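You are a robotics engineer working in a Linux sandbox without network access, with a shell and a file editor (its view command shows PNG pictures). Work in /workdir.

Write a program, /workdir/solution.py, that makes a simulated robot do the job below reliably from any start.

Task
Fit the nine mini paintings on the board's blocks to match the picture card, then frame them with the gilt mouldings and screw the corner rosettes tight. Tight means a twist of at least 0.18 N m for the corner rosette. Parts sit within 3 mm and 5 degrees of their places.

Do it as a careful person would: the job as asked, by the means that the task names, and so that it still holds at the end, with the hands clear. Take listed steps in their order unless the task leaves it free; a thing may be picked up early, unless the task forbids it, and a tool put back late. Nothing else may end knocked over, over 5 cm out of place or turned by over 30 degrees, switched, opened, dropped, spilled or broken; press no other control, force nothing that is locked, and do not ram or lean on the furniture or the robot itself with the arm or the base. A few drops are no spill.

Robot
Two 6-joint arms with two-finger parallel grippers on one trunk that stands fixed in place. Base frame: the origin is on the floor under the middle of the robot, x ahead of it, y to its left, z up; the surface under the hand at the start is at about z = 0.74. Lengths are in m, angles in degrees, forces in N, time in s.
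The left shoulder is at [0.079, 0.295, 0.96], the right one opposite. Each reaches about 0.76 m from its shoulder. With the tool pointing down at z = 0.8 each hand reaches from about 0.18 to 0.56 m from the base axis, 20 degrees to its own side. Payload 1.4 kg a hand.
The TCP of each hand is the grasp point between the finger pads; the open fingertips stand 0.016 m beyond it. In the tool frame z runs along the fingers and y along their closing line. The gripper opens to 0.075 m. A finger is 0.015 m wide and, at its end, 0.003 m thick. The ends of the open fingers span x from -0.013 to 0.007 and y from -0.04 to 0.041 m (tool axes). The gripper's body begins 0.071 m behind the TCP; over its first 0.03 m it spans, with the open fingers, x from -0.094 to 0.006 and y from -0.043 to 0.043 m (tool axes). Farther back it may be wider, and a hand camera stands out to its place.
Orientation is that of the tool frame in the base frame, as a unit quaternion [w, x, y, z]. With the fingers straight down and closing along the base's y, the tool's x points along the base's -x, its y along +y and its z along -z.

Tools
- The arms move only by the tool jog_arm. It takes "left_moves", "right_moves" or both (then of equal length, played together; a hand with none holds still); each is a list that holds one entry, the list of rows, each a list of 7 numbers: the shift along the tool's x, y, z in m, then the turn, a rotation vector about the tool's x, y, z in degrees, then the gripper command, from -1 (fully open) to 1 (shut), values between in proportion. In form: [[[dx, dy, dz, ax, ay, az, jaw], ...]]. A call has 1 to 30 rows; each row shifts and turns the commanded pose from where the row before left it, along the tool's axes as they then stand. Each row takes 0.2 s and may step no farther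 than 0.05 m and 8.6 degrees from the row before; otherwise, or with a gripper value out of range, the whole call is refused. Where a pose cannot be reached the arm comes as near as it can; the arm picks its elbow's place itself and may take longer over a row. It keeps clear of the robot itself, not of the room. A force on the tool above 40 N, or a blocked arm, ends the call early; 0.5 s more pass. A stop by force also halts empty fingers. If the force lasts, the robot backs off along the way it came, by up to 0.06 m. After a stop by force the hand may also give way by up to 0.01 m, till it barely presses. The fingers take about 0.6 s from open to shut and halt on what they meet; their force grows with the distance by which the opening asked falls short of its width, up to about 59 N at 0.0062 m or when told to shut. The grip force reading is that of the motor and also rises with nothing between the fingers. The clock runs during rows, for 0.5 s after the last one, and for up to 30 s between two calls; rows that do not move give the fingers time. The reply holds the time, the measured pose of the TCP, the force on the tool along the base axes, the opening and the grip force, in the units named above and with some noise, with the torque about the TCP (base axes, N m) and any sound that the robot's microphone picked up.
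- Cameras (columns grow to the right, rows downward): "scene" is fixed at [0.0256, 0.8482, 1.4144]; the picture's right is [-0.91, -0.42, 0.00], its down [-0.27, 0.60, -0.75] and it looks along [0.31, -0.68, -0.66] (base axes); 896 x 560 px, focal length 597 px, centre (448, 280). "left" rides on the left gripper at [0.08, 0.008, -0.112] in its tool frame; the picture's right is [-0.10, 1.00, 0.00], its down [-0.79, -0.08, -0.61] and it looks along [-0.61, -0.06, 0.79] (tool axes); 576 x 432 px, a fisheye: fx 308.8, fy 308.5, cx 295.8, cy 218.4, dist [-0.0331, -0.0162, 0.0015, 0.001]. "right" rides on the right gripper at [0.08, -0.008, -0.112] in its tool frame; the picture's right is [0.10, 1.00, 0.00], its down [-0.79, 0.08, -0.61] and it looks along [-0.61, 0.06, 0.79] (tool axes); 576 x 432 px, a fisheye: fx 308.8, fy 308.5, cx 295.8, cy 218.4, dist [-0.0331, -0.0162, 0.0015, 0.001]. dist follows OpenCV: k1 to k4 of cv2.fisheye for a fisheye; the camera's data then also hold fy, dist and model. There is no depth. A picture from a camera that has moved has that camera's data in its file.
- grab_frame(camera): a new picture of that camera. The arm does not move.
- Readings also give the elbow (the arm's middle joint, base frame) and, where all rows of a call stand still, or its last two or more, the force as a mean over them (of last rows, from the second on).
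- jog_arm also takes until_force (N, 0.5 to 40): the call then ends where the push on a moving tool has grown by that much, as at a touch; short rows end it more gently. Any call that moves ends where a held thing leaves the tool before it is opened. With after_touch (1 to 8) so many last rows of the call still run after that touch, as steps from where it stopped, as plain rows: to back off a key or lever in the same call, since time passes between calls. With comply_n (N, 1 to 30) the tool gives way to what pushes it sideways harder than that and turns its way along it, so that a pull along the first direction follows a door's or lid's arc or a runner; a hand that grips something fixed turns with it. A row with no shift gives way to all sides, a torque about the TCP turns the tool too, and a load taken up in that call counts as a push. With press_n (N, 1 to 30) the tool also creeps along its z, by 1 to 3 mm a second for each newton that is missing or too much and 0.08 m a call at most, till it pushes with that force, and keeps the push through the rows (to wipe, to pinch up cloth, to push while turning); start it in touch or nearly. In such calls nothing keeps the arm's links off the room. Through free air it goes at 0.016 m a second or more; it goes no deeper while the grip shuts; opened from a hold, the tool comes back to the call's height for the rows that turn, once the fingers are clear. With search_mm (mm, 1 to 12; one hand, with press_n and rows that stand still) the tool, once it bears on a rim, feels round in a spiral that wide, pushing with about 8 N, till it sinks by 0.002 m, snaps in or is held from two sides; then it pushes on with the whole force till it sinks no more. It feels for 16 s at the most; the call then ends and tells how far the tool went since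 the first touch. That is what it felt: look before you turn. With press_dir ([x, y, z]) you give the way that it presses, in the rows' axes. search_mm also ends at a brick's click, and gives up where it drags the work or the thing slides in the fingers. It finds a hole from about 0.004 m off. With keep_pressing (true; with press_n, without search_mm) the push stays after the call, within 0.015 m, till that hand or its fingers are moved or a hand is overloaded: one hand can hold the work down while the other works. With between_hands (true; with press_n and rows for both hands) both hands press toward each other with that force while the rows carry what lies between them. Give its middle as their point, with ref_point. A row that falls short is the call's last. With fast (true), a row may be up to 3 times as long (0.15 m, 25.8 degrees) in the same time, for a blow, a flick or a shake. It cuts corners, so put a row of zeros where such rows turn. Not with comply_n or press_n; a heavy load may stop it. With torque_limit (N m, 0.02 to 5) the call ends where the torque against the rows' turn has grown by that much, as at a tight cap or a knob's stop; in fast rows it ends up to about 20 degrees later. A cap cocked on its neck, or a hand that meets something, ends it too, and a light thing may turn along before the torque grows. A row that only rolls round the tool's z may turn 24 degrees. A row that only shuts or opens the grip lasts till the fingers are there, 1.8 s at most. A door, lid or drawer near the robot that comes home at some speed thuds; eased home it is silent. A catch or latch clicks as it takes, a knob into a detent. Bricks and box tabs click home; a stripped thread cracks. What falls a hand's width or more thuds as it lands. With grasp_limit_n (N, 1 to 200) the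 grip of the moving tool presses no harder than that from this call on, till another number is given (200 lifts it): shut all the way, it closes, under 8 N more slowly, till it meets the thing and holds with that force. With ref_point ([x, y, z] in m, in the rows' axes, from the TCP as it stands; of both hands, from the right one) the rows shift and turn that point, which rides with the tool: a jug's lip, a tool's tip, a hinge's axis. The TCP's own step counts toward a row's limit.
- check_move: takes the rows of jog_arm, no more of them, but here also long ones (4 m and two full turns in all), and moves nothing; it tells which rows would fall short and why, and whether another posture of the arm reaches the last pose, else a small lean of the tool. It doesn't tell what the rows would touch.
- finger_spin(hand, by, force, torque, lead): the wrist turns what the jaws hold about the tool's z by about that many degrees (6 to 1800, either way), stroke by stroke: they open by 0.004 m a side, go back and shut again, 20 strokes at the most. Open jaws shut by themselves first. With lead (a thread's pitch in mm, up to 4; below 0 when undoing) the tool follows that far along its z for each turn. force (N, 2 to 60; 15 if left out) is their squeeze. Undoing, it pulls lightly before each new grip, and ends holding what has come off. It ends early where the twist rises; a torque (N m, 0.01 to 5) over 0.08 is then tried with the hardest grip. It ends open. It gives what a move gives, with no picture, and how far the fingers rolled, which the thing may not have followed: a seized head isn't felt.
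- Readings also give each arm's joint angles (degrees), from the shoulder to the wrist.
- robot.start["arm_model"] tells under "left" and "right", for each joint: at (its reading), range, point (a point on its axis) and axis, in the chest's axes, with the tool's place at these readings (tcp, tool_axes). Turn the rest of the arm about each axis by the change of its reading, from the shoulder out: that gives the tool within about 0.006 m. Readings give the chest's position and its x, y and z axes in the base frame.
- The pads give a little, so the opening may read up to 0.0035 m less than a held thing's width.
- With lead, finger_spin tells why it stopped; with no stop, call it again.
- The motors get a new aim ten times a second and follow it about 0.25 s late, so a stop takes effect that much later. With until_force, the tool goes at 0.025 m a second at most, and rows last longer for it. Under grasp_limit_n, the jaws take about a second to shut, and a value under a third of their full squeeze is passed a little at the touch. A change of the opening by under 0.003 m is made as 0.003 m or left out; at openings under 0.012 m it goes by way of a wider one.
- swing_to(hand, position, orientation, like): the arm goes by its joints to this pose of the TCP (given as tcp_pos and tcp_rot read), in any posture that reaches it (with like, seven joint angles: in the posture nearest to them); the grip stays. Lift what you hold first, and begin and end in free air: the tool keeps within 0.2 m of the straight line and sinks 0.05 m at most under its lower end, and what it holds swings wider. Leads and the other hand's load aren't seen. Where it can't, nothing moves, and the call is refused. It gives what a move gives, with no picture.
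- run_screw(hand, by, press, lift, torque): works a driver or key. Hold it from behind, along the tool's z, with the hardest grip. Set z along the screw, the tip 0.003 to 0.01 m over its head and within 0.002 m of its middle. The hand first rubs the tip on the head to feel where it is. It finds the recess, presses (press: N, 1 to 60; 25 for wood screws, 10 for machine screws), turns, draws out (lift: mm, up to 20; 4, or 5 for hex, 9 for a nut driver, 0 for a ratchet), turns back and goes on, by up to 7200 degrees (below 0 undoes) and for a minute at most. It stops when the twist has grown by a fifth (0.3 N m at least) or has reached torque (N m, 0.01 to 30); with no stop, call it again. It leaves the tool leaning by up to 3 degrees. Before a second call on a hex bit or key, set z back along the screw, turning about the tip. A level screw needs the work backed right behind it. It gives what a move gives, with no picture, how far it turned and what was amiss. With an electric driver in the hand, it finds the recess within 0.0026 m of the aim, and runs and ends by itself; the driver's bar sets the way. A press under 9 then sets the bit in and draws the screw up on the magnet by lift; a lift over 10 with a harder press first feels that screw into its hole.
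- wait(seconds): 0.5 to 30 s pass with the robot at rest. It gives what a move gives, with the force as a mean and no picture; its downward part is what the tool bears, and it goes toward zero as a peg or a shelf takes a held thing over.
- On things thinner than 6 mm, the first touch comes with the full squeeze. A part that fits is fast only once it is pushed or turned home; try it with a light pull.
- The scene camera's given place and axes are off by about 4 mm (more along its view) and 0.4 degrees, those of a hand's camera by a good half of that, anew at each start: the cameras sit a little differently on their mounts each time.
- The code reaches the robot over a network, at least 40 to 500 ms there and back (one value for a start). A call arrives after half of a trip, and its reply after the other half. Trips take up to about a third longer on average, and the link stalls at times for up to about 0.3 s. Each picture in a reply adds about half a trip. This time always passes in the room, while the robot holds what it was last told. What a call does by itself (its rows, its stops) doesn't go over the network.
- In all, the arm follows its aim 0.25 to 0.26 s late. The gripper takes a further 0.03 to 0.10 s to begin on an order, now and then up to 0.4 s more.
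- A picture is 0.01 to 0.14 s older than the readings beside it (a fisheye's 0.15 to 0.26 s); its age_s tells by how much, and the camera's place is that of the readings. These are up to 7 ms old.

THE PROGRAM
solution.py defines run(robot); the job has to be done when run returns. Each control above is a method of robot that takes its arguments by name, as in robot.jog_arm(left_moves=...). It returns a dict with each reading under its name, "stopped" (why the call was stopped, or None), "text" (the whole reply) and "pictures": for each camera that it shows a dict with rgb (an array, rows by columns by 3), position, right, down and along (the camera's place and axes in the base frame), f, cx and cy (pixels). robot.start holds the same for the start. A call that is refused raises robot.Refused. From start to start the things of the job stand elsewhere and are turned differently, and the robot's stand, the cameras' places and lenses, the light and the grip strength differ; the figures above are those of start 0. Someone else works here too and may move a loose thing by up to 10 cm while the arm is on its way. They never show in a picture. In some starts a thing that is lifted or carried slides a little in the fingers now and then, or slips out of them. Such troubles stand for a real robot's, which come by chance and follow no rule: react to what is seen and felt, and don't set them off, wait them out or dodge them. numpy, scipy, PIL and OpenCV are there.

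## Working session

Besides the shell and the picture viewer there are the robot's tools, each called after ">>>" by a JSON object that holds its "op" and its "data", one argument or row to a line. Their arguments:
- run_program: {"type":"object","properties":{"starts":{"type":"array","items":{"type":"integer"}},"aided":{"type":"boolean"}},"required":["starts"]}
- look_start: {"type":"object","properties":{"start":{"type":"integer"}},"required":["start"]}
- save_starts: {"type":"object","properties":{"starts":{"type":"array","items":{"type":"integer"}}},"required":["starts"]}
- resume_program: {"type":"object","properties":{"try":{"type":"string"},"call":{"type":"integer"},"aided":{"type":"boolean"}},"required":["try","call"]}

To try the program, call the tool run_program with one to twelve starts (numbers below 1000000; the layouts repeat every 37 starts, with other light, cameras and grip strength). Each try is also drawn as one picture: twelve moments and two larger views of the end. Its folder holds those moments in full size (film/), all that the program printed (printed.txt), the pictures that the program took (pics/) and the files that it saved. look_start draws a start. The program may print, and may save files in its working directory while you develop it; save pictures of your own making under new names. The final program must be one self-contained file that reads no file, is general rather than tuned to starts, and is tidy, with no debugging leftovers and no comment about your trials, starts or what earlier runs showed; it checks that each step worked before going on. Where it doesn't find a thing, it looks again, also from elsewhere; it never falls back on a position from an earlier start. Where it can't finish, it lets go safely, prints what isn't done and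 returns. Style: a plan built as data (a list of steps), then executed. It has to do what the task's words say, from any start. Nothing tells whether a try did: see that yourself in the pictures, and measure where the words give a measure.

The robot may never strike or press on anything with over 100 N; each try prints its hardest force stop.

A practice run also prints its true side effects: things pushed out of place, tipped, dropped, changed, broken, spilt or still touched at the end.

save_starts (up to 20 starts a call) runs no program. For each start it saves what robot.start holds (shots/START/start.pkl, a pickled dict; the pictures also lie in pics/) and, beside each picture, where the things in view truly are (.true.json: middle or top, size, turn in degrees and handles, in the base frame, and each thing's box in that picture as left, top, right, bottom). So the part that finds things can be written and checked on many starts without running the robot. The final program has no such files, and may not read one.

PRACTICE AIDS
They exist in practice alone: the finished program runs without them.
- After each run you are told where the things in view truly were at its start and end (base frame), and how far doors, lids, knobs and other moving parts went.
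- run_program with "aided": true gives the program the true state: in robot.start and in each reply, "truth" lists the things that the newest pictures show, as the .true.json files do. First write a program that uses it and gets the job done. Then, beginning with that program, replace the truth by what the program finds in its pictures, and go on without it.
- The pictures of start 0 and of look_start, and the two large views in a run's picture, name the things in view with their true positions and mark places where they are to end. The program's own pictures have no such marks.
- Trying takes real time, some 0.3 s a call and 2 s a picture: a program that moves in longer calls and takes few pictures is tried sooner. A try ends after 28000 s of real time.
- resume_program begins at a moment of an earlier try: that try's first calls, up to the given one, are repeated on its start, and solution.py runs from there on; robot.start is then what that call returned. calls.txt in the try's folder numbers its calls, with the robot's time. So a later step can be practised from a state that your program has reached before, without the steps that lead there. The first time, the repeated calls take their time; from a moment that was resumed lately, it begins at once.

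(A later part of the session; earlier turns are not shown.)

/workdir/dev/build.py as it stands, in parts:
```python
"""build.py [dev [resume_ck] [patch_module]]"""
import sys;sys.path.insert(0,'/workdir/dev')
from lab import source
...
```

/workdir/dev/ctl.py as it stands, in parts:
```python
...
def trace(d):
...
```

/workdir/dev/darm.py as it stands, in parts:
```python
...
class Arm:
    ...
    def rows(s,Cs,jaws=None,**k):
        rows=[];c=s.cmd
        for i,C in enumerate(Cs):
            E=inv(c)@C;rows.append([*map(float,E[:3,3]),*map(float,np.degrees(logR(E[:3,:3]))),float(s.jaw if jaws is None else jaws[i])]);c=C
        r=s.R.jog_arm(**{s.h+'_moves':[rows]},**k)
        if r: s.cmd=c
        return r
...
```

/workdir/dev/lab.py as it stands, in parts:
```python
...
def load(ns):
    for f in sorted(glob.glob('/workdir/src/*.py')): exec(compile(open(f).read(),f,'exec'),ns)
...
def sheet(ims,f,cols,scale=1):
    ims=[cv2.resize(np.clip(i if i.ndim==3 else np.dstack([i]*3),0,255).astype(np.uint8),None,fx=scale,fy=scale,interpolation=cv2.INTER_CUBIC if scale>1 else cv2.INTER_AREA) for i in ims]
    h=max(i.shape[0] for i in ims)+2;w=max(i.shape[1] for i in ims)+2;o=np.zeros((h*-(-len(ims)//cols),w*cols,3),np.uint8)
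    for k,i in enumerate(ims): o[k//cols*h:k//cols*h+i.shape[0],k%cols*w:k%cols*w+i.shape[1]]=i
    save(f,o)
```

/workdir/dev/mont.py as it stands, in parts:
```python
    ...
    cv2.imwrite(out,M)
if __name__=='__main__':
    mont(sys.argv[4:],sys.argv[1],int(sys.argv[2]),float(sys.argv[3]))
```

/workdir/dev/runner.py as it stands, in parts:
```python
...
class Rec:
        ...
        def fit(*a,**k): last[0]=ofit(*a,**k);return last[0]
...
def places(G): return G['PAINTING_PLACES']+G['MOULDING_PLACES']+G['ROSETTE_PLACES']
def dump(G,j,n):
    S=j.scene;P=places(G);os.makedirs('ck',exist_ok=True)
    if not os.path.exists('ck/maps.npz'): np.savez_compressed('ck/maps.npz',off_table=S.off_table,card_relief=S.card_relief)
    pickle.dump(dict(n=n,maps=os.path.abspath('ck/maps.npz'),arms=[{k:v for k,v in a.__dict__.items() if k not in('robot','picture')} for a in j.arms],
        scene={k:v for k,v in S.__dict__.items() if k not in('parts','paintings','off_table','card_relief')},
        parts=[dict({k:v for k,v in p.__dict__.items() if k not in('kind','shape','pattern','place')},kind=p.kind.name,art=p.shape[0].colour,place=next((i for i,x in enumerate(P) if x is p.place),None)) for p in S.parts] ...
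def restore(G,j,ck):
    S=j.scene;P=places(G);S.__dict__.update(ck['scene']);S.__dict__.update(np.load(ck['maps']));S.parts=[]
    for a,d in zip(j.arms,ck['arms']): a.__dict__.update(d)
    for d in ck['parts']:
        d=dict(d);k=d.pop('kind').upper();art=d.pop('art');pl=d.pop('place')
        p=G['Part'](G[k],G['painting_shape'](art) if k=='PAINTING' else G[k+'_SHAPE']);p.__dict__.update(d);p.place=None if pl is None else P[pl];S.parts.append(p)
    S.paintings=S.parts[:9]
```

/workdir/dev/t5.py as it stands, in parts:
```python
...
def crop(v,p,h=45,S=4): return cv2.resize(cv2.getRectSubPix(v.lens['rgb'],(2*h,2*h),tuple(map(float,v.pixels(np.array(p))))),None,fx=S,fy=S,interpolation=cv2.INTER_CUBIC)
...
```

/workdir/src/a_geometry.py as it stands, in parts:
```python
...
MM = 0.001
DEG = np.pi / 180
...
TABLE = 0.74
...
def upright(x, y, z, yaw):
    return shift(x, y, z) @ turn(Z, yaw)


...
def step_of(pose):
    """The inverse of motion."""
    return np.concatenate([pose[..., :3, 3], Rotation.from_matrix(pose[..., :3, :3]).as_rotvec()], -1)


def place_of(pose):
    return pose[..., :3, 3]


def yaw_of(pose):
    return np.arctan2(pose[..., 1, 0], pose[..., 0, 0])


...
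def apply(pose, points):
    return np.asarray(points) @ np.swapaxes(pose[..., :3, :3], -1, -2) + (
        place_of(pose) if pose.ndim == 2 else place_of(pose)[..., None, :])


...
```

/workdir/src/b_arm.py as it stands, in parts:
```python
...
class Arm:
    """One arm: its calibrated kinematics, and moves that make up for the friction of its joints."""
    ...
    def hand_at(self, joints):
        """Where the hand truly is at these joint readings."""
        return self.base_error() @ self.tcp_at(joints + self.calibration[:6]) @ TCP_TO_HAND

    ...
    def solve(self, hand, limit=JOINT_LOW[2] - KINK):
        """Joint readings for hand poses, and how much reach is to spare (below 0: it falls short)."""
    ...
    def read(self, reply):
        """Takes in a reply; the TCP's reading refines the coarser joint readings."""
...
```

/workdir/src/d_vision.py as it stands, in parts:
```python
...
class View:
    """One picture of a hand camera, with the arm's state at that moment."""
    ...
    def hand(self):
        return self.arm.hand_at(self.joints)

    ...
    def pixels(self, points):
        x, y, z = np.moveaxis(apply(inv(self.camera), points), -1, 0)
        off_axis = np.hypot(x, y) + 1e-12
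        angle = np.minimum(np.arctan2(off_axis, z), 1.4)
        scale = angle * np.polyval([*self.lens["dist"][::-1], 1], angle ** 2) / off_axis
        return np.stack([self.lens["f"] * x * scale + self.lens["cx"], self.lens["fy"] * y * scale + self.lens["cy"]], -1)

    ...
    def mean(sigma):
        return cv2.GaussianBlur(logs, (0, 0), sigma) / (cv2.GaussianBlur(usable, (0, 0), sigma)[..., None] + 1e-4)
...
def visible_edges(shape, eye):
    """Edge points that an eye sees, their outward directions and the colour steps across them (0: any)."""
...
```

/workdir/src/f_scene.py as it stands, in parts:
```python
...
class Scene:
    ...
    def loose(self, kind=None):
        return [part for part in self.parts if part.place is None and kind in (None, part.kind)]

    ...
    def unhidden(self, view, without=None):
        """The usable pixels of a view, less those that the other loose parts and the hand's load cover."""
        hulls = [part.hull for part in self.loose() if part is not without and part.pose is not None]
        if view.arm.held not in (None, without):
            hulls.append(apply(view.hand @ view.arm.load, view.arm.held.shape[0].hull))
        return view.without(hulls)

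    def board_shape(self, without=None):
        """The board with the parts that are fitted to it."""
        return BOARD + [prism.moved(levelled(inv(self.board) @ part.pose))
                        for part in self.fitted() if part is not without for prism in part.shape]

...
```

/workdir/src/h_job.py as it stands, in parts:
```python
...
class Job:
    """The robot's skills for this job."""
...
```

>>> {"op": "run_program", "data": {
  "starts": [2,27],
  "aided": true
}}

```text
start 2: the program ran to its end; ended at 2584 s after 2049 calls; force stops 41, the hardest at 55 N; side effects: none; picture: runs/018_start2/film.png
truly, at the start (base frame, m): mounting board middle [0.373, 0.0, 0.757], turned -92.0 degrees; mini painting middle [0.368, 0.487, 0.746], turned 86.0 degrees; mini painting middle [0.568, 0.012, 0.746], turned -81.0 degrees; mini painting middle [0.549, 0.354, 0.746], turned 73.0 degrees; mini painting middle [0.478, 0.434, 0.746], turned 64.0 degrees; mini painting middle [0.234, 0.267, 0.746], turned -46.0 degrees; mini painting middle [0.52, 0.213, 0.746], turned -102.0 degrees; mini painting middle [0.26, 0.448, 0.746], turned 92.0 degrees; mini painting middle [0.353, 0.207, 0.746], turned -161.0 degrees; mini painting middle [0.357, 0.359, 0.746], turned 95.0 degrees; gilt moulding middle [0.388, -0.462, 0.747], turned 160.0 degrees; gilt moulding middle [0.393, -0.194, 0.747], turned -3.0 degrees; gilt moulding middle [0.339, -0.274, 0.747], turned -168.0 degrees; gilt moulding middle [0.608, -0.337, 0.747], turned 99.0 degrees; corner rosette middle [0.304, -0.36, 0.746], turned 53.0 degrees; corner rosette middle [0.52, -0.297, 0.746], turned -156.0 degrees
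truly, at the end (base frame, m): mounting board middle [0.377, -0.003, 0.757], turned -91.0 degrees; mini painting middle [0.444, 0.061, 0.762], turned -91.0 degrees; mini painting middle [0.443, -0.005, 0.762], turned -89.0 degrees; mini painting middle [0.442, -0.071, 0.762], turned -92.0 degrees; mini painting middle [0.378, 0.063, 0.762], turned -91.0 degrees; mini painting middle [0.377, -0.003, 0.762], turned -91.0 degrees; mini painting middle [0.376, -0.07, 0.762], turned -91.0 degrees; mini painting middle [0.312, 0.063, 0.762], turned -91.0 degrees; mini painting middle [0.311, -0.002, 0.762], turned -91.0 degrees; mini painting middle [0.309, -0.068, 0.762], turned -91.0 degrees; gilt moulding middle [0.249, 0.261, 0.747], turned -78.0 degrees; gilt moulding middle [0.488, -0.168, 0.747], turned 21.0 degrees; gilt moulding middle [0.343, -0.263, 0.747], turned -162.0 degrees; gilt moulding middle [0.608, -0.337, 0.747], turned 99.0 degrees; corner rosette middle [0.304, -0.36, 0.746], turned 53.0 degrees; corner rosette middle [0.52, -0.297, 0.746], turned -156.0 degrees
ble is not free
recover: right hand out of reach, approached as far as the arm can
recover: right hand out of reach, approached as far as the arm can
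lay moulding 4: no grasp leads the moulding to its place
recover: stopped in row 3 (right hand): the force on the tool passed its limit at 40 N (the readings are from after the stop); the commanded pose is now the measured one
recover: the spot on the table is not free
recover: stopped in row 4 (right hand): the force on the tool passed its limit at 53 N (the readings are from after the stop); the commanded pose is now the measured one
recover: right hand out of reach, approached as far as the arm can
lay moulding 1: no grasp leads the moulding to its place
recover: the spot on the table is not free
recover: the spot on the table is not free
recover: the spot on the table is not free
recover: stopped in row 3 (right hand): the force on the tool passed its limit at 40 N (the readings are from after the stop); the commanded pose is now the measured one
lay moulding 2: no grasp leads the moulding to its place
recover: the spot on the table is not free
recover: stopped in row 4 (right hand): the force on the tool passed its limit at 48 N (the readings are from after the stop); the commanded pose is now the measured one
recover: stopped in row 3 (right hand): the force on the tool passed its limit at 46 N (the readings are from after the stop); the commanded pose is now the measured one
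recover: stopped in row 2 (right hand): the force on the tool passed its limit at 40 N (the readings are from after the stop); the commanded pose is now the measured one
lay moulding 3: no grasp leads the moulding to its place
recover: the spot on the table is not free
recover: stopped in row 3 (right hand): the force on the tool passed its limit at 40 N (the readings are from after the stop); the commanded pose is now the measured one
recover: right hand out of reach, approached as far as the arm can
recover: the spot on the table is not free
lay moulding 4: no grasp leads the moulding to its place
recover: the spot on the table is not free
recover: the spot on the table is not free
recover: the spot on the table is not free
recover: stopped in row 3 (right hand): the force on the tool passed its limit at 48 N (the readings are from after the stop); the commanded pose is now the measured one
Not done: lay moulding 1; lay moulding 2; lay moulding 3; lay moulding 4; start rosette 1; start rosette 2; start rosette 3; start rosette 4

start 27: the program ran to its end; ended at 2343 s after 1814 calls; force stops 0; side effects: nine canvas8 is still touched; picture: runs/018_start27/film.png
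truly, at the start (base frame, m): mounting board middle [0.563, 0.078, 0.757], turned -96.0 degrees; mini painting middle [0.652, 0.366, 0.746], turned -34.0 degrees; mini painting middle [0.338, 0.08, 0.746], turned 155.0 degrees; mini painting middle [0.441, 0.479, 0.746], turned -124.0 degrees; mini painting middle [0.539, 0.546, 0.746], turned -84.0 degrees; mini painting middle [0.345, 0.47, 0.746], turned 33.0 degrees; mini painting middle [0.557, 0.456, 0.746], turned -113.0 degrees; mini painting middle [0.621, 0.264, 0.746], turned 99.0 degrees; mini painting middle [0.408, 0.27, 0.746], turned -118.0 degrees; mini painting middle [0.502, 0.323, 0.746], turned -16.0 degrees; gilt moulding middle [0.493, -0.119, 0.747], turned 6.0 degrees; gilt moulding middle [0.487, -0.2, 0.747], turned -174.0 degrees; gilt moulding middle [0.447, -0.258, 0.747], turned 179.0 degrees; gilt moulding middle [0.49, -0.335, 0.747], turned -3.0 degrees; corner rosette middle [0.362, -0.415, 0.746], turned 169.0 degrees; corner rosette middle [0.519, -0.416, 0.746], turned 79.0 degrees
truly, at the end (base frame, m): mounting board middle [0.425, 0.049, 0.757], turned -95.0 degrees; mini painting middle [0.496, 0.109, 0.762], turned -95.0 degrees; mini painting middle [0.49, 0.043, 0.762], turned -95.0 degrees; mini painting middle [0.485, -0.022, 0.762], turned -95.0 degrees; mini painting middle [0.43, 0.114, 0.762], turned -95.0 degrees; mini painting middle [0.425, 0.049, 0.762], turned -94.0 degrees; mini painting middle [0.419, -0.017, 0.762], turned -95.0 degrees; mini painting middle [0.365, 0.12, 0.762], turned -95.0 degrees; mini painting middle [0.359, 0.055, 0.762], turned -95.0 degrees; mini painting middle [0.354, -0.011, 0.762], turned -95.0 degrees; gilt moulding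 middle [0.413, -0.07, 0.759], turned -5.0 degrees; gilt moulding middle [0.546, 0.039, 0.759], turned 83.0 degrees; gilt moulding middle [0.39, 0.165, 0.761], turned -174.0 degrees; gilt moulding middle [0.369, -0.097, 0.752], turned -9.0 degrees; corner rosette middle [0.362, -0.415, 0.746], turned 169.0 degrees; corner rosette middle [0.519, -0.416, 0.746], turned 79.0 degrees
ecover: left hand out of reach, approached as far as the arm can
recover: left hand out of reach, approached as far as the arm can
recover: left hand out of reach, approached as far as the arm can
recover: left hand out of reach, approached as far as the arm can
lay moulding 3: left hand out of reach, approached as far as the arm can
recover: left hand out of reach, approached as far as the arm can
recover: left hand out of reach, approached as far as the arm can
recover: left hand out of reach, approached as far as the arm can
recover: left hand out of reach, approached as far as the arm can
lay moulding 4: left hand out of reach, approached as far as the arm can
recover: left hand out of reach, approached as far as the arm can
recover: left hand out of reach, approached as far as the arm can
recover: left hand out of reach, approached as far as the arm can
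recover: left hand out of reach, approached as far as the arm can
lay moulding 1: left hand out of reach, approached as far as the arm can
recover: left hand out of reach, approached as far as the arm can
recover: left hand out of reach, approached as far as the arm can
recover: left hand out of reach, approached as far as the arm can
recover: left hand out of reach, approached as far as the arm can
lay moulding 2: left hand out of reach, approached as far as the arm can
recover: left hand out of reach, approached as far as the arm can
recover: left hand out of reach, approached as far as the arm can
recover: left hand out of reach, approached as far as the arm can
recover: left hand out of reach, approached as far as the arm can
lay moulding 3: left hand out of reach, approached as far as the arm can
recover: left hand out of reach, approached as far as the arm can
recover: left hand out of reach, approached as far as the arm can
recover: left hand out of reach, approached as far as the arm can
recover: left hand out of reach, approached as far as the arm can
lay moulding 4: left hand out of reach, approached as far as the arm can
recover: left hand out of reach, approached as far as the arm can
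recover: left hand out of reach, approached as far as the arm can
recover: left hand out of reach, approached as far as the arm can
recover: left hand out of reach, approached as far as the arm can
clear the hands: left hand out of reach, approached as far as the arm can
Not done: lay moulding 1; lay moulding 2; lay moulding 3; lay moulding 4; start rosette 1; start rosette 2; start rosette 3; start rosette 4
```

```bash
cd /workdir; cut -c1-200 runs/018_start2/trace.txt | head -190
```

```text
   0    0.0  ===== read the card and find the parts real 0 cpu 1
  31   39.2  get_to_know left (0.368 -0.005 0.740 h-2 t0) True [-0.   0.4  0.4  0.4  1.5 -1.1 -0.  -0.   0.5  0.3 -0.7  3.2 -2.2 -1.5 -0.   0.2  0.1]
  62   85.3  get_to_know right (0.380 -0.001 0.740 h-2 t0) True [ 0.1  0.6  0.2 -1.8  1.1  3.1 -0.   0.   0.6 -0.2 -1.  -0.4  1.9  3.1 -0.2 -0.3  0.3]
  62   85.3  survey ['(0.373 0.483 0.741 h85 t0)', '(0.572 0.009 0.741 h-81 t0)', '(0.554 0.349 0.739 h73 t-0)', '(0.482 0.432 0.741 h64 t0)', '(0.235 0.265 0.741 h-46 t0)', '(0.521 0.211 0.741 h-102 
  62   85.3  ===== fit painting 1 real 127 cpu 58
  62   85.3  take left painting 0 from (0.373 0.483 0.744 h85 t10) to (0.442 0.060 0.759 h-92 t10) final e0.0
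  65  120.8    sight painting OK [ 1.8  0.6  1.2 -0.  -0.1 -0. ] n112 s0.90
  71  128.2   close_on [ 1.6 -1.   0.4 -0.3 -0.2 -0.3] gap 0.0491
  73  130.0   see_load [-1.9 -0.1 -3.   0.4 10.4  0.3] n89 s1.00
  75  133.6  see_load [-2.2  0.1 -2.5  0.2 10.4  0.2] n89 s1.00
  75  133.6  see_work [ 1.9  0.8 40.8 -0.1  0.2 -0.2] board [373.9  -2.8 740.3  -2.1] n332 s0.97 F [-1.3  0.8 -0.9]
  81  139.4  see_load [-2.1  0.1 -2.7  0.2 10.2  0.2] n89 s1.00
  81  139.4  see_work [ 1.3  1.  10.   0.3 -0.4 -0.1] board [375.9  -2.4 741.7  -1.8] n299 s0.97 F [-0.6  0.2 -0.5]
  87  144.9  see_load [-2.1  0.1 -2.7  0.2 10.3  0.2] n89 s1.00
  87  144.9  see_work [-1.8 -0.6 12.4 -0.2  0.3  0.1] board [375.   -1.5 740.5  -1.9] n299 s0.99 F [-0.1 -0.2  0.1]
  93  150.5  see_load [-2.1  0.1 -2.7  0.2 10.2  0.2] n89 s1.00
  93  150.5  see_work [-1.3  0.6 10.6 -0.2 -0.   0. ] board [374.1  -2.3 740.5  -2. ] n293 s0.99 F [-0.7 -0.5 -0.2]
  99  156.2  see_load [-2.1  0.1 -2.7  0.2 10.2  0.2] n89 s1.00
  99  156.2  see_work [-1.3  1.3 10.9  0.2  0.1  0.1] board [374.1  -2.8 740.9  -2. ] n295 s0.99 F [ 0.5  0.5 -0.8]
  99  156.2  feel_home
 101  158.6   see_load [-2.   0.1 -2.7  0.2 10.3  0.2] n89 s1.00
 101  158.6   see_work [ 1.2  3.3  8.1  0.8 -0.5  0.1] board [373.2  -3.3 740.1  -2.1] n299 s0.99 F [ 0.1 -0.1  4.9]
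 103  162.3   see_load [-2.   0.  -2.7  0.2 10.3  0.2] n89 s1.00
 103  162.3   see_work [ 1.4  3.4  8.   0.6  0.1 -0.1] board [374.3  -2.5 740.6  -2. ] n294 s0.98 F [ 0.1 -1.5  1.5]
 105  166.0   see_load [-2.   0.  -2.7  0.2 10.3  0.2] n89 s1.00
 105  166.0   see_work [ 1.4  3.4  8.2  1.  -0.2 -0.2] board [374.7  -2.2 740.5  -1.9] n290 s0.98 F [ 1.1 -0.6  2.8]
 107  169.7   see_load [-2.   0.  -2.7  0.2 10.3  0.2] n89 s1.00
 107  169.7   see_work [ 1.5  3.6  8.1  0.7 -0.1 -0.2] board [374.8  -1.8 740.7  -1.9] n293 s0.98 F [ 0.7 -0.7  3.5]
 113  175.2  see_load [-2.1  0.1 -2.6  0.2 10.4  0.2] n89 s1.00
 113  175.2  see_work [ 0.7  2.  13.8  0.2 -0.4  0.1] board [374.9  -1.5 740.7  -1.8] n304 s0.97 F [-0.8  0.5 -0.1]
 119  180.7  see_load [-2.1  0.1 -2.7  0.3 10.4  0.2] n89 s1.00
 119  180.7  see_work [-1.1 -0.1 12.5 -0.3 -0.   0.1] board [374.3  -2.6 741.2  -2. ] n306 s0.98 F [ 0.6  0.7 -0.1]
 122  183.1  see_load [-2.1  0.1 -2.7  0.3 10.4  0.2] n89 s1.00
 122  183.1  see_work [-1.   0.2 10.7  0.1 -0.2 -0.1] board [374.3  -2.9 741.3  -2.1] n294 s0.97 F [ 0.4 -0.9  0.2]
 128  188.5  see_load [-2.1  0.1 -2.7  0.3 10.4  0.2] n89 s1.00
 128  188.5  see_work [-0.6  1.5 10.9  0.1  0.1  0.1] board [374.1  -2.7 741.1  -2. ] n292 s0.98 F [-0.1  0.8  0.3]
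 128  188.5  feel_home
 130  190.9   see_load [-1.9  0.  -2.9  0.2 10.3  0.2] n89 s1.00
 130  190.9   see_work [-0.1  0.1  1.3  0.1 -0.3  0. ] board [373.3  -3.2 740.6  -2.1] n271 s0.98 F [ 0.   0.6 -0.2]
 134  195.1   sight painting OK [ 0.  -0.2 -0.4 -0.4  0.4 -0.1] n124 s0.99
 134  195.1  leave_fitted [-0.1 -0.1  0.8 -0.2  0.1 -0.1] n124 s0.99
 134  195.1  ===== fit painting 2 real 234 cpu 64
 134  195.1  take left painting 1 from (0.573 0.010 0.744 h9 t30) to (0.442 -0.005 0.760 h-2 t30) final e1.0
 136  198.0    sight painting OK [ 1.8 -2.6  1.7  0.2 -0.1 -0.1] n121 s0.97
 143  207.0   close_on [ 0.9 -0.2 -0.6 -0.1 -0.2  0.3] gap 0.0491
 145  208.8   see_load [ -2.7   0.3  -0.4 -23.7  23.8 -87.6] n79 s0.96
 147  210.7  see_load [ -2.7  -0.   -0.5 -23.2  24.2 -87.1] n79 s0.98
 147  210.7  see_work [-0.3 -1.  37.1 -0.2  0.2  0.5] board [374.6  -3.7 740.3  -1.9] n337 s0.94 F [ 1.1 -1.  -0.4]
 153  216.7  see_load [ -3.1   0.4   0.1 -23.8  23.8 -87.6] n78 s0.95
 153  216.7  see_work [ 0.7 -1.1 11.3  0.1 -0.3 -0.8] board [374.4  -3.1 740.1  -2. ] n304 s0.90 F [ 0.9  0.  -0.6]
 159  222.3  see_load [ -3.3   1.3   0.5 -25.4  22.5 -89.5] n74 s0.89
 159  222.3  see_work [-1.5 -0.2 10.8  0.  -1.1 -2.5] board [375.1  -2.2 739.7  -1.9] n306 s0.91 F [ 0.9 -1.1 -0.3]
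 165  227.7  see_load [ -3.2   1.5   0.4 -25.8  22.2 -89.9] n77 s0.93
 165  227.7  see_work [-1.9  1.1 10.7  0.  -0.3 -0.2] board [374.   -3.5 740.4  -2. ] n301 s0.91 F [ 0.3  0.  -0.8]
 171  233.3  see_load [ -4.6   2.6   2.6 -27.2  22.1 -91.5] n71 s0.86
 171  233.3  see_work [ 0.1 -3.2 12.  -0.8 -0.6 -2.2] board [374.2  -3.4 740.5  -2. ] n301 s0.90 F [-0.7  0.3 -0.2]
 171  233.3  feel_home
 173  235.7   see_load [ -3.1   0.4   0.2 -23.9  23.9 -87.6] n77 s0.94
 173  235.7   see_work [8.3 9.  9.6 2.2 0.6 4.5] board [373.5  -3.7 739.3  -2. ] n268 s0.83 F [-0.5  0.1  2.8]
 175  239.8   see_load [ -3.    0.3  -0.  -23.8  23.9 -87.5] n79 s0.96
 175  239.8   see_work [10.1  8.1 10.1  2.6 -1.4 -0.3] board [374.9  -1.9 739.6  -1.8] n272 s0.84 F [ 1.2 -1.3  2.6]
 177  243.9   see_load [ -3.    0.3  -0.  -23.8  24.  -87.5] n79 s0.96
 177  243.9   see_work [ 9.7  7.7 10.1  2.1 -1.9 -0.3] board [374.9  -2.1 739.8  -1.8] n273 s0.85 F [ 0.9 -0.7  2.1]
 179  248.0   see_load [ -2.8   0.2  -0.4 -23.7  24.  -87.6] n79 s0.96
 179  248.0   see_work [ 9.   7.4  9.7  1.9 -1.8 -0.4] board [374.8  -2.  739.7  -1.8] n277 s0.85 F [ 0.  -1.3  3.8]
 185  253.7  see_load [ -3.    0.3  -0.1 -23.8  24.  -87.6] n79 s0.96
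 185  253.7  see_work [-1.5 -0.9 10.1 -0.2  0.   0.2] board [374.8  -2.2 740.3  -1.8] n304 s0.91 F [-0.3  0.6 -0.7]
 191  259.1  see_load [ -3.4   1.5   0.7 -25.7  22.6 -89.7] n76 s0.93
 191  259.1  see_work [-3.4 -1.3 10.3 -0.2 -1.3 -2.3] board [374.1  -3.  740.1  -2. ] n301 s0.91 F [-0.3  0.8  0.1]
 197  264.6  see_load [ -3.    0.3  -0.1 -24.   23.9 -87.8] n78 s0.96
 197  264.6  see_work [ 1.3  0.4 10.9  0.1  1.2  2.3] board [373.6  -3.4 739.9  -2.1] n298 s0.89 F [-1.   1.   0.6]
 203  270.2  see_load [ -3.    0.3  -0.  -23.8  24.  -87.6] n79 s0.96
 203  270.2  see_work [-0.5 -0.6 10.4  0.1  0.4 -0.1] board [373.6  -3.2 740.4  -2.1] n301 s0.90 F [ 0.8  0.1 -0.9]
 203  270.2  feel_home
 205  272.8   see_load [ -2.6   0.2  -0.6 -23.7  24.1 -87.5] n79 s0.96
 205  272.8   see_work [ 0.3 -0.1  1.3  0.2  0.   0.2] board [374.4  -2.4 739.8  -1.9] n295 s0.92 F [0.1 0.2 1.4]
 209  277.2   sight painting OK [-0.   0.2 -0.3 -0.5 -0.4 -0.4] n122 s0.98
 209  277.2  leave_fitted [ 0.3  0.1  1.  -0.3 -0.3 -0.2] n122 s0.98
 209  277.2  ===== fit painting 3 real 321 cpu 71
 209  277.2  take left painting 2 from (0.554 0.350 0.742 h73 t20) to (0.439 -0.072 0.760 h-92 t20) final e0.2
 211  280.8    sight painting OK [ 1.4  1.7  1.8 -0.1 -0.1  0.3] n122 s0.98
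 216  287.7   close_on [0.5 0.6 0.9 0.2 0.1 0. ] gap 0.0491
 218  289.3   see_load [-1.3 -0.1 -2.7  0.1 20.1  0.4] n85 s0.99
 220  293.1  see_load [-1.1  0.2 -3.4 -0.  20.3  0.4] n58 s1.00
 220  293.1  see_work [-2.9  1.7 42.9  0.5  0.3  0.3] board [374.7  -3.3 740.4  -2.2] n270 s0.93 F [-2.1  1.5 -0.5]
 226  299.3  see_load [-1.2  0.1 -2.8 -0.3 19.8  0.2] n84 s0.98
 226  299.3  see_work [-1.   1.1 12.8 -0.  -0.3 -0.2] board [374.3  -3.6 740.4  -2.3] n251 s0.93 F [-0.7  1.5  1. ]
 232  304.8  see_load [-1.2  0.1 -2.8 -0.2 19.8  0.2] n83 s0.97
 232  304.8  see_work [-0.7 -0.6  9.2  0.1  0.1  0. ] board [374.3  -3.8 740.7  -2.3] n249 s0.92 F [-0.5  1.3 -0.3]
 238  310.4  see_load [-1.3  0.1 -2.8 -0.2 19.8  0.2] n83 s0.97
 238  310.4  see_work [ 1.8 -0.2 11.9  0.1 -0.4 -0.2] board [374.3  -3.8 740.6  -2.3] n247 s0.93 F [ 0.8 -0.4  0.7]
 244  315.9  see_load [-1.2  0.1 -2.8 -0.1 19.8  0.3] n84 s0.97
 244  315.9  see_work [ 0.7 -1.  10.4 -0.  -0.2 -0. ] board [375.5  -3.  741.   -2.1] n244 s0.91 F [ 1.8 -1.3 -0.5]
 244  315.9  feel_home
 246  318.4   see_load [-1.   0.1 -3.  -0.1 19.7  0.3] n87 s1.00
 246  318.4   see_work [-0.4 -0.4  1.2  0.2  0.1  0. ] board [375.6  -2.2 740.1  -2. ] n257 s0.92 F [-1.1  0.2  1.3]
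 250  322.9   sight painting OK [ 0.1 -0.1 -0.1 -0.1 -0.1 -0.4] n125 s1.00
 250  322.9  leave_fitted [-0.3 -0.5  1.2  0.1 -0.  -0.4] n125 s1.00
 250  322.9  ===== fit painting 4 real 371 cpu 75
 250  322.9  take left painting 3 from (0.483 0.432 0.744 h64 t10) to (0.378 0.063 0.760 h-92 t10) final e0.0
 252  327.1    sight painting OK [-0.4  1.2  1.4 -0.1 -0.2  0.1] n123 s0.98
 259  336.2   close_on [ 1.7 -0.5 -0.2  0.1 -0.3  0.1] gap 0.0491
 261  337.8   see_load [-3.2  0.1 -2.5 -0.2 10.3 -0.3] n88 s0.99
 263  341.2  see_load [-3.4  0.2 -2.2  0.3 10.4  0. ] n88 s0.98
 263  341.2  see_work [-0.4  3.4 39.9  0.4 -0.2  0.1] board [373.5  -2.9 739.8  -2.1] n492 s0.96 F [-1.   1.4  0.1]
 269  347.2  see_load [-3.4  0.3 -1.9  0.5 10.2  0.1] n88 s0.98
 269  347.2  see_work [ 0.8 -0.7 10.3  0.2 -0.4 -0.1] board [374.6  -2.4 740.1  -1.9] n419 s0.97 F [-1.4  1.4 -0.3]
 275  352.7  see_load [-3.4  0.3 -2.   0.4 10.2  0.1] n89 s0.99
 275  352.7  see_work [ 0.8  1.8 12.   0.2 -0.1 -0.1] board [374.8  -1.6 740.4  -1.8] n426 s0.96 F [-0.5 -0.5  0.8]
 281  358.2  see_load [-3.4  0.3 -2.   0.4 10.2  0.1] n89 s0.99
 281  358.2  see_work [-1.4 -0.9 10.6 -0.3  0.  -0.1] board [373.8  -2.4 740.1  -1.9] n404 s0.97 F [-0.3 -0.1  0.5]
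 287  363.8  see_load [-3.4  0.3 -1.9  0.5 10.2  0.1] n89 s0.99
 287  363.8  see_work [-1.8 -0.2  9.8  0.2  0.1  0. ] board [373.8  -2.6 740.6  -2. ] n393 s0.96 F [ 0.3  0.  -1. ]
 287  363.8  feel_home
 289  366.1   see_load [-3.3  0.1 -2.1  0.1 10.3 -0. ] n89 s0.99
 289  366.1   see_work [-0.6  0.4  0.9 -0.1  0.  -0.2] board [373.1  -3.  740.1  -2. ] n355 s0.95 F [0.9 0.1 2.5]
 293  370.8   sight painting OK [ 0.  -0.1 -0.  -0.2  0.1 -0.2] n124 s0.99
 293  370.8  leave_fitted [-0.6  0.3  0.8 -0.3  0.1 -0.4] n124 s0.99
 293  370.8  ===== fit painting 5 real 422 cpu 79
 293  370.8  take left painting 4 from (0.235 0.266 0.744 h-46 t-15) to (0.374 -0.002 0.759 h-92 t-15) final e1.5
 295  373.9    sight painting OK [-2.8  0.2  1.3  0.  -0.1  0.1] n121 s0.97
 302  382.8   close_on [-3.4 -1.7 -1.6 -0.   0.5  0.1] gap 0.0493
 304  384.6   see_load [  5.3   0.3  -1.    1.1 -14.8   0.1] n83 s0.95
 306  387.3  see_load [  5.5   0.5  -1.1   0.6 -22.2  -0.4] n80 s0.91
 306  387.3  see_work [ 0.3 -0.4 41.1 -0.3 -7.8 -0.4] board [372.8  -1.2 741.1  -2.1] n553 s0.90 F [-1.2  1.3 -0.2]
 312  393.1  see_load [  7.1   2.2  -2.8   4.5 -21.6   3.3] n46 s0.69
 312  393.1  see_work [21.5 17.   6.9  9.6 -5.   1.7] board [377.9  -4.9 739.2  -1.1] n432 s0.81 F [ 0.9 -2.5  9.5]
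 318  399.7  see_load [  9.2   2.3  -4.9  -0.4 -22.9  -0.4] n85 s0.89
 318  399.7  see_work [23.7 15.9  2.8  0.1 -8.9 -3.2] board [379.2  -4.3 739.5  -1.2] n412 s0.79 F [-0.9 -2.9 10. ]
 324  405.7  see_load [  9.2   2.3  -4.9  -0.4 -22.9  -0.4] n51 s0.64
 324  405.7  see_work [21.6 17.2  4.5  4.9 -6.   0.1] board [379.2  -4.4 739.6  -1. ] n454 s0.84 F [-2.3 -0.4  6.1]
 330  411.8  see_load [  9.7   7.4  -5.4  -0.9 -23.9  -0.6] n52 s0.65
 330  411.8  see_work [21.9 22.4  4.3  4.2 -7.  -0.3] board [379.4  -4.6 739.7  -1.1] n442 s0.81 F [-2.8 -1.8  9. ]
 330  411.8  feel_home
 332  416.9   see_load [  9.7   7.4  -5.4  -0.9 -23.9  -0.6] n47 s0.59
 332  416.9   see_work [22.  22.8  5.1  5.8 -5.8 -1. ] board [378.6  -4.7 739.1  -1. ] n450 s0.82 F [-0.3 -0.9 10.8]
 336  435.9   see_load [  9.7   7.4  -5.4  -0.9 -23.9  -0.6] n47 s0.59
 336  435.9   see_work [23.2 25.2  5.3  6.5 -5.7 -0.9] board [378.4  -4.9 739.   -1.1] n414 s0.75 F [-1.1 -0.7 11. ]
 340  454.8   see_load [  9.7   7.4  -5.4  -0.9 -23.9  -0.6] n46 s0.57
 340  454.8   see_work [23.  25.4  5.2  6.4 -5.8 -1. ] board [378.2  -4.7 739.1  -1.1] n429 s0.78 F [-0.5  0.3 10.2]
 344  473.1   see_load [  9.7   7.4  -5.4  -0.9 -23.9  -0.6] n46 s0.57
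 344  473.1   see_work [23.3 25.3  5.1  6.2 -5.9 -1.1] board [378.3  -4.9 738.9  -1. ] n426 s0.78 F [-0.6 -1.  10.8]
 350  479.3  see_load [  9.7   7.4  -5.4  -0.9 -23.9  -0.6] n48 s0.60
 350  479.3  see_work [22.8 24.9  5.4  6.5 -6.7 -0.2] board [376.2  -6.8 739.3  -1.3] n433 s0.79 F [-0.1  1.8  7.1]
 356  485.6  see_load [  9.7   7.4  -5.4  -0.9 -23.9  -0.6] n51 s0.64
 356  485.6  see_work [29.3 20.7  4.7  5.5 -7.8  0.2] board [376.9  -7.5 741.3  -1.4] n448 s0.81 F [ 1.2  0.9 -0.2]
 362  492.1  see_load [  9.7   7.4  -5.4  -0.9 -23.9  -0.6] n49 s0.61
 362  492.1  see_work [-26.3  25.5   7.8   7.   -9.8  -0.4] board [378.5  -3.3 740.8  -1.3] n432 s0.81 F [ 0.4 -1.3 -0.7]
 368  499.2  see_load [  9.7   7.4  -5.4  -0.9 -23.9  -0.6] n50 s0.62
 368  499.2  see_work [-30.6  28.3   7.1   7.4  -9.1  -0.3] board [377.   -2.6 739.8  -1.3] n440 s0.82 F [ 1.  -2.9 10.5]
 368  499.2  feel_home
 370  505.0   see_load [  7.1   7.7  -2.2  -5.6 -28.1  -3.8] n57 s0.70
 370  505.0   see_work [ 32.5  27.7  11.    2.4 -12.5  -3.5] board [376.7  -2.4 738.9  -1.2] n444 s0.81 F [ 0.6 -3.8 12.6]
 375  527.1   see_load [  7.1   7.1  -2.   -8.2 -27.9  -4.5] n77 s0.73
 375  527.1   see_work [23.  21.6 10.1  5.2 -5.7 -2.9] board [376.2  -2.5 738.4  -1. ] n454 s0.83 F [ 0.8 -4.8 14.4]
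 379  544.5   see_load [  6.9   7.2  -1.6  -8.2 -28.   -4.6] n77 s0.73
 379  544.5   see_work [19.  19.1 11.4  6.1 -4.3 -2. ] board [376.3  -2.9 738.7  -1.1] n448 s0.84 F [-0.6 -1.9 12.3]
 383  561.7   see_load [  6.8   7.2  -1.4  -8.1 -28.   -4.7] n76 s0.72
 383  561.7   see_work [16.8 17.7 11.7  6.  -3.4 -2.6] board [376.5  -3.4 738.1  -1. ] n452 s0.83 F [-0.5 -1.9 13.2]
 389  567.6  see_load [  6.9   7.2  -1.6  -8.1 -27.8  -4.7] n76 s0.72
 389  567.6  see_work [19.8 18.8 10.5  5.5 -5.6 -0.5] board [376.8  -4.7 738.7  -1. ] n442 s0.84 F [ 0.6 -2.5 11.9]
 395  573.6  see_load [  6.9   7.2  -1.6  -8.2 -27.7  -4.7] n76 s0.72
 395  573.6  see_work [19.7 17.9 10.2  5.1 -5.8 -0.3] board [377.3  -4.5 738.6  -1. ] n433 s0.82 F [-1.3  0.  10. ]
 401  579.5  see_load [  6.8   7.2  -1.5  -8.1 -27.6  -4.8] n76 s0.72
 401  579.5  see_work [20.  17.1 10.1  5.3 -5.4 -0.3] board [376.8  -4.5 737.9  -1.1] n437 s0.82 F [-2.8  3.5 17.5]
 407  585.4  see_load [  6.8   7.2  -1.6  -8.1 -27.5  -4.8] n76 s0.72
 407  585.4  see_work [22.4 17.8  9.7  5.  -6.4 -0.3] board [377.4  -4.8 739.   -1.1] n429 s0.81 F [ 0.  -2.3  9.3]
 407  585.4  feel_home
 409  589.9   see_load [  6.8   7.2  -1.5  -8.1 -27.4  -4.8] n76 s0.72
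 409  589.9   see_work [22.4 17.3  9.8  5.3 -5.9 -0.8] board [377.   -4.4 737.8  -1.1] n427 s0.81 F [-2.1 -2.8 15.8]
 413  605.5   see_load [  6.8   7.2  -1.6  -8.1 -27.3  -4.9] n74 s0.70
 413  605.5   see_work [21.2 16.8  9.6  4.8 -5.5 -0.7] board [377.2  -4.1 737.9  -1. ] n434 s0.82 F [-0.2 -2.  13.8]
 417  621.1   see_load [  7.9   7.   -2.7  -8.1 -26.4  -4.8] n75 s0.71
 417  621.1   see_work [20.5 16.   8.1  4.5 -4.3 -0.4] board [377.   -4.3 737.7  -1. ] n431 s0.81 F [-1.3  0.  16.3]
 420  630.6   see_load [ 10.    6.5  -4.5  -8.3 -30.7  -4.7] n87 s0.83
 420  630.6   see_work [20.7 15.   5.5  4.1 -8.8 -1.1] board [376.3  -2.6 738.9  -1.1] n441 s0.83 F [ 0.4 -2.8  9.7]
 420  630.6  SETBACK Setback('the painting does not go onto its block')
 420  630.6  ===== recover real 842 cpu 91
 423  634.6  lay_down (0.278 0.188 0.740 h26 t0)
 425  638.1   see_load [  8.9   6.8  -3.   -8.2 -31.   -4.5] n75 s0.71
 427  641.2  SETBACK Setback('the spot on the table is not free')
 427  641.2  ===== recover real 856 cpu 91
 430  644.7  lay_down (0.243 0.238 0.740 h81 t0)
 432  646.6   see_load [  8.7   6.8  -2.9  -8.2 -31.   -4.6] n73 s0.70
 434  649.8  SETBACK Setback('the spot on the table is not free')
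 434  649.8  ===== recover real 866 cpu 92
 437  653.2  lay_down (0.257 0.235 0.740 h38 t0)
 439  655.0   see_load [  8.8   6.8  -3.3  -8.2 -30.8  -4.6] n71 s0.68
 441  658.2  SETBACK Setback('the spot on the table is not free')
 441  658.2  ===== recover real 875 cpu 92
```

```bash
cd /workdir/dev; cat > rv.py <<'E'
"""replay helpers for traced runs"""
import sys; sys.path.insert(0,'/workdir/dev')
from lab import *
load(globals())
import runner
START=pickle.load(open('/workdir/shots/0/start.pkl','rb'))
class Rb: start=START
def calls(d):
    f=open(f'/workdir/runs/{d}/calls.pkl','rb');o=[]
    while True:
        try: o.append(pickle.load(f))
        except EOFError: return o
def fmt(T): return np.round(step_of(T)/([MM]*3+[DEG]*3),1)
def job_at(d,n):
    import os
    ks=sorted(int(f[:-4]) for f in os.listdir(f'/workdir/runs/{d}/ck') if f.endswith('pkl'));k=max([x for x in ks if x<=n] or ks[:1])
    j=Job(Rb);runner.restore(globals(),j,pickle.load(open(f'/workdir/runs/{d}/ck/{k}.pkl','rb')));return j
def view_at(d,n,j=None):
    j=j or job_at(d,n);r=pickle.load(open(f'/workdir/runs/{d}/views/{n}.pkl','rb'));a=j.arms[r['arm']=='right']
    a.joints,a.gap,a.calibration,a.frame,a.given_mount,a.load=r['joints'],r['gap'],r['cal'],r['frame'],r['mount'],r['load']
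    if 'slack' in r: a.slack=r['slack']
    P=runner.places(globals());j.scene.board=r['board']
    for p,(T,pl) in zip(j.scene.parts,r['parts']): p.pose=T;p.place=None if pl is None else next(x for x in P if np.allclose(x,pl))
    a.held=None if r['held'] is None else j.scene.parts[r['held']]
    return j,View(a,dict(r['lens'],rgb=cv2.imdecode(r['png'],1)))
def overlay(v,items=(),S=2,clear=None,crop=None):
    im=cv2.resize(v.lens['rgb'],None,fx=S,fy=S,interpolation=cv2.INTER_CUBIC)
    cs,_=cv2.findContours(cv2.resize(v.clear if clear is None else clear,None,fx=S,fy=S),cv2.RETR_LIST,cv2.CHAIN_APPROX_NONE);cv2.drawContours(im,cs,-1,(255,0,255),1)
    for sh,T in items:
        P=visible_edges(sh,apply(inv(T),place_of(v.camera)))[0]
        for u in (v.pixels(apply(T,P))+.5)*S-.5: cv2.circle(im,tuple(np.round(u*16).astype(int)),12,(0,255,0),-1,cv2.LINE_AA,4)
    if crop is not None:
        c=np.round(v.pixels(np.array(crop[0]))*S).astype(int);h=int(crop[1]*S);im=cv2.copyMakeBorder(im,h,h,h,h,0);c=np.clip(c,0,[576*S,432*S]);im=im[c[1]:c[1]+2*h,c[0]:c[0]+2*h]
    return im
def show(d,ns,cols=2,S=1.3,crop=None):
    ims=[]
    for n in ns:
        j,v=view_at(d,n);it=[(j.scene.board_shape(),j.scene.board)]+[(p.shape,p.pose) for p in j.scene.loose() if p.pose is not None]
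        if v.arm.held: it.append((v.arm.held.shape,v.hand@v.arm.load))
        im=overlay(v,it,S,crop=crop and (place_of(v.hand),crop));cv2.putText(im,str(n),(5,20),0,.7,(255,255,0),2);ims.append(im)
    sheet(ims,'/workdir/tmp/a.png',cols)
if __name__=='__main__':
    a=sys.argv;show(a[1],[int(x) for x in a[2].split(',')],int(a[3]) if len(a)>3 else 2,float(a[4]) if len(a)>4 else 1.3,int(a[5]) if len(a)>5 else None)
E
cat > t14.py <<'E'
from rv import *
import re
out=[]
for d in('018_start2','018_start27'):
    C=calls(d);ns=[int(l.split()[0]) for l in open(f'../runs/{d}/trace.txt') if 'see_work' in l][:170]
    j=job_at(d,100);A={n:Arm(Rb,n) for n in('left','right')};hist={n:[] for n in A}
    for n,name,k,r in C:
        if 'left_tcp_pos' in r and n<=ns[-1]:
            for a in A.values():
                if name=='jog_arm' and a.name+'_moves' in k: a.read(r);hist[a.name].append((n,a.joints.copy(),np.array(k[a.name+'_moves'][0]),a.force))
    for n in ns:
        j,v=view_at(d,n,j);S=j.scene;g=upright(*place_of(S.board)[:2],TABLE,yaw_of(S.board));cl=S.unhidden(v);sh=S.board_shape()
        f=fit(v,sh,g,(3*MM,3*MM,1*DEG,1*DEG),cl);f=fit(v,sh,f.pose,(2*MM,3*MM,1*DEG,1*DEG),cl)
        Jm=np.array([step_of(inv(f.pose)@v.arm.hand_at(v.joints+1e-5*e)@inv(v.hand)@f.pose)/1e-5 for e in np.eye(6)]).T
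        out.append(dict(d=d,n=n,arm=v.arm.name,q=v.joints,B=f.pose,cov=f.covariance,J=Jm,sup=f.support,hist=[h for h in hist[v.arm.name] if h[0]<n][-12:]))
pickle.dump(out,open('../tmp/bl.pkl','wb'))
E
time python t14.py; cat > t15.py <<'E'
from rv import *
O=pickle.load(open('../tmp/bl.pkl','rb'));rows=[]
for a,b in zip(O,O[1:]):
    if a['d']!=b['d'] or b['n']-a['n']>6 or abs(a['q']-b['q']).max()>3*DEG or min(a['sup'],b['sup'])<.85 or max(abs(a['hist'][-1][3][2]),abs(b['hist'][-1][3][2]))>1.5: continue
    e=step_of(inv(a['B'])@b['B']);dq=-np.linalg.solve(b['J'],e)
    H=np.array([h[1] for h in b['hist']]+[b['q']]);H0=np.array([h[1] for h in a['hist']]+[a['q']])
    rows.append((a,b,e,dq,H0,H))
def play(H,w):
    s=np.zeros(6)
    for x in np.diff(H,axis=0): s=np.clip(s+x,-w,w)
    return s
print(len(rows));E=np.array([r[2] for r in rows])/([MM]*3+[DEG]*3);print('rms',np.sqrt((E**2).mean(0)))
D=np.array([r[3] for r in rows])/DEG;print('dq rms',np.sqrt((D**2).mean(0)))
for w in (.02,.05,.1,.15,.2,.3,.5):
    S=np.array([play(r[5],w*DEG)-play(r[4],w*DEG) for r in rows])/DEG
    print(w,'slope',(S*D).sum(0)/(S*S).sum(0),'corr',[round(np.corrcoef(S[:,i],D[:,i])[0,1],2) for i in range(6)])
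for r,d in list(zip(rows,D))[:25]: print(r[1]['n'],(r[1]['q']-r[0]['q'])/DEG,d)
E
python t15.py
```

```text
88
rms [0.6 0.8 0.5 0.1 0.1 0.1]
dq rms [0.1 0.3 0.7 0.4 0.1 0.1]
0.02 slope [-3.6 -3.8 -0.8 -2.  -1.3 -1.7] corr [np.float64(-0.37), np.float64(-0.15), np.float64(-0.04), np.float64(-0.09), np.float64(-0.23), np.float64(-0.3)]
0.05 slope [-2.3 -1.5 -0.5 -0.8 -0.8 -0.8] corr [np.float64(-0.69), np.float64(-0.17), np.float64(-0.04), np.float64(-0.07), np.float64(-0.44), np.float64(-0.44)]
0.1 slope [-1.2 -0.5 -0.1 -0.2 -0.4 -0.4] corr [np.float64(-0.83), np.float64(-0.12), np.float64(-0.04), np.float64(-0.03), np.float64(-0.55), np.float64(-0.52)]
0.15 slope [-1.  -0.2  0.  -0.  -0.3 -0.3] corr [np.float64(-0.91), np.float64(-0.07), np.float64(-0.01), np.float64(-0.01), np.float64(-0.61), np.float64(-0.5)]
0.2 slope [-0.8 -0.1  0.1 -0.  -0.2 -0.2] corr [np.float64(-0.85), np.float64(-0.06), np.float64(0.0), np.float64(-0.02), np.float64(-0.62), np.float64(-0.51)]
0.3 slope [-0.4 -0.1  0.  -0.1 -0.2 -0.1] corr [np.float64(-0.61), np.float64(-0.09), np.float64(0.0), np.float64(-0.05), np.float64(-0.59), np.float64(-0.48)]
0.5 slope [-0.2 -0.1 -0.  -0.  -0.1 -0.1] corr [np.float64(-0.44), np.float64(-0.11), np.float64(-0.01), np.float64(-0.05), np.float64(-0.47), np.float64(-0.37)]
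87 [ 0.2  0.1 -0.4  1.4 -0.2  0. ] [-0.  -0.1 -0.1 -0.  -0.  -0.1]
93 [-0.   0.2 -0.  -0.4  0.2  0.1] [ 0.1  0.1 -0.1  0.1 -0.   0. ]
99 [-0.2 -0.3  0.3 -0.4 -0.4 -0.2] [ 0.1  0.1 -0.   0.   0.1  0.1]
119 [-0.1  0.2 -0.1  0.6 -0.   0.1] [ 0.2  0.1  0.  -0.   0.  -0. ]
122 [-0.  -0.1  0.6 -0.8  0.   0.3] [ 0.  0.  0.  0. -0. -0.]
128 [-0.1  0.2 -0.5  0.2 -0.4 -0.3] [ 0.   0.1 -0.1  0.1  0.1  0.1]
130 [-0.1  0.6  1.4 -2.1  0.3 -0.1] [ 0.1 -0.1  0.   0.  -0.1 -0. ]
159 [ 0.1  0.4 -0.4  0.4 -0.7 -0.4] [-0.1  0.  -0.1  0.2  0.1  0. ]
171 [-0.4  0.2 -0.5  0.6 -0.2 -0.3] [-0.  0.  0.  0. -0. -0.]
191 [-0.2  0.1  0.  -0.1 -0.3 -0. ] [ 0.2 -0.   0.  -0.   0.  -0. ]
203 [ 0.6 -1.3  2.7 -2.9  1.9  2.9] [-0.   0.1 -0.1 -0.  -0.  -0. ]
205 [ 0.2  1.   0.7 -2.   0.1 -0.3] [-0.2 -0.1  0.   0.  -0.   0.1]
232 [-0.3  0.2  0.2 -0.3 -0.4 -0.4] [ 0.   0.1 -0.1  0.1 -0.  -0. ]
238 [-0.  -0.  -0.5  0.2  0.5  0.1] [-0. -0. -0.  0. -0.  0.]
244 [ 0.2 -0.   0.2  0.  -0.1 -0.1] [-0.2  0.   0.1 -0.   0.   0. ]
246 [ 0.1  0.7  0.9 -1.5 -0.4  0. ] [-0.1 -0.  -0.2  0.2 -0.  -0. ]
275 [ 0.2  0.2 -0.9  0.9 -0.4  0.1] [-0.1  0.1 -0.  -0.1  0.   0. ]
281 [-0.  -0.1  0.6 -0.   0.2 -0. ] [ 0.1 -0.  -0.1  0.1 -0.1  0. ]
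287 [-0.1 -0.2  0.4 -0.6 -0.4 -0. ] [ 0.1  0.1 -0.   0.   0.1 -0. ]
471 [ 0.   0.9 -2.6  2.5  0.4  0.7] [-0.  -0.1  0.3 -0.1 -0.3 -0.2]
477 [ 0.  -0.2  0.9 -1.1 -0.6 -0.1] [-0.   0.1 -0.1 -0.1  0.4  0.2]
503 [ 0.1 -0.8  1.9 -2.2 -1.4 -0.7] [ 0.  -0.1  0.   0.   0.1 -0.1]
567 [ 0.3 -0.2  0.7 -1.7  0.9  0.5] [ 0.2  0.1 -0.2  0.2 -0.   0. ]
573 [ 0.2 -0.3  0.2  0.4  0.7  0.8] [-0.2 -0.1 -0.   0.  -0.  -0.1]
579 [ 0.3 -0.4  0.8 -1.  -0.3  0.4] [ 0.1  0.1 -0.1  0.1  0.1  0. ]
real	1m55.769s
user	3m6.418s
sys	0m4.044s
```

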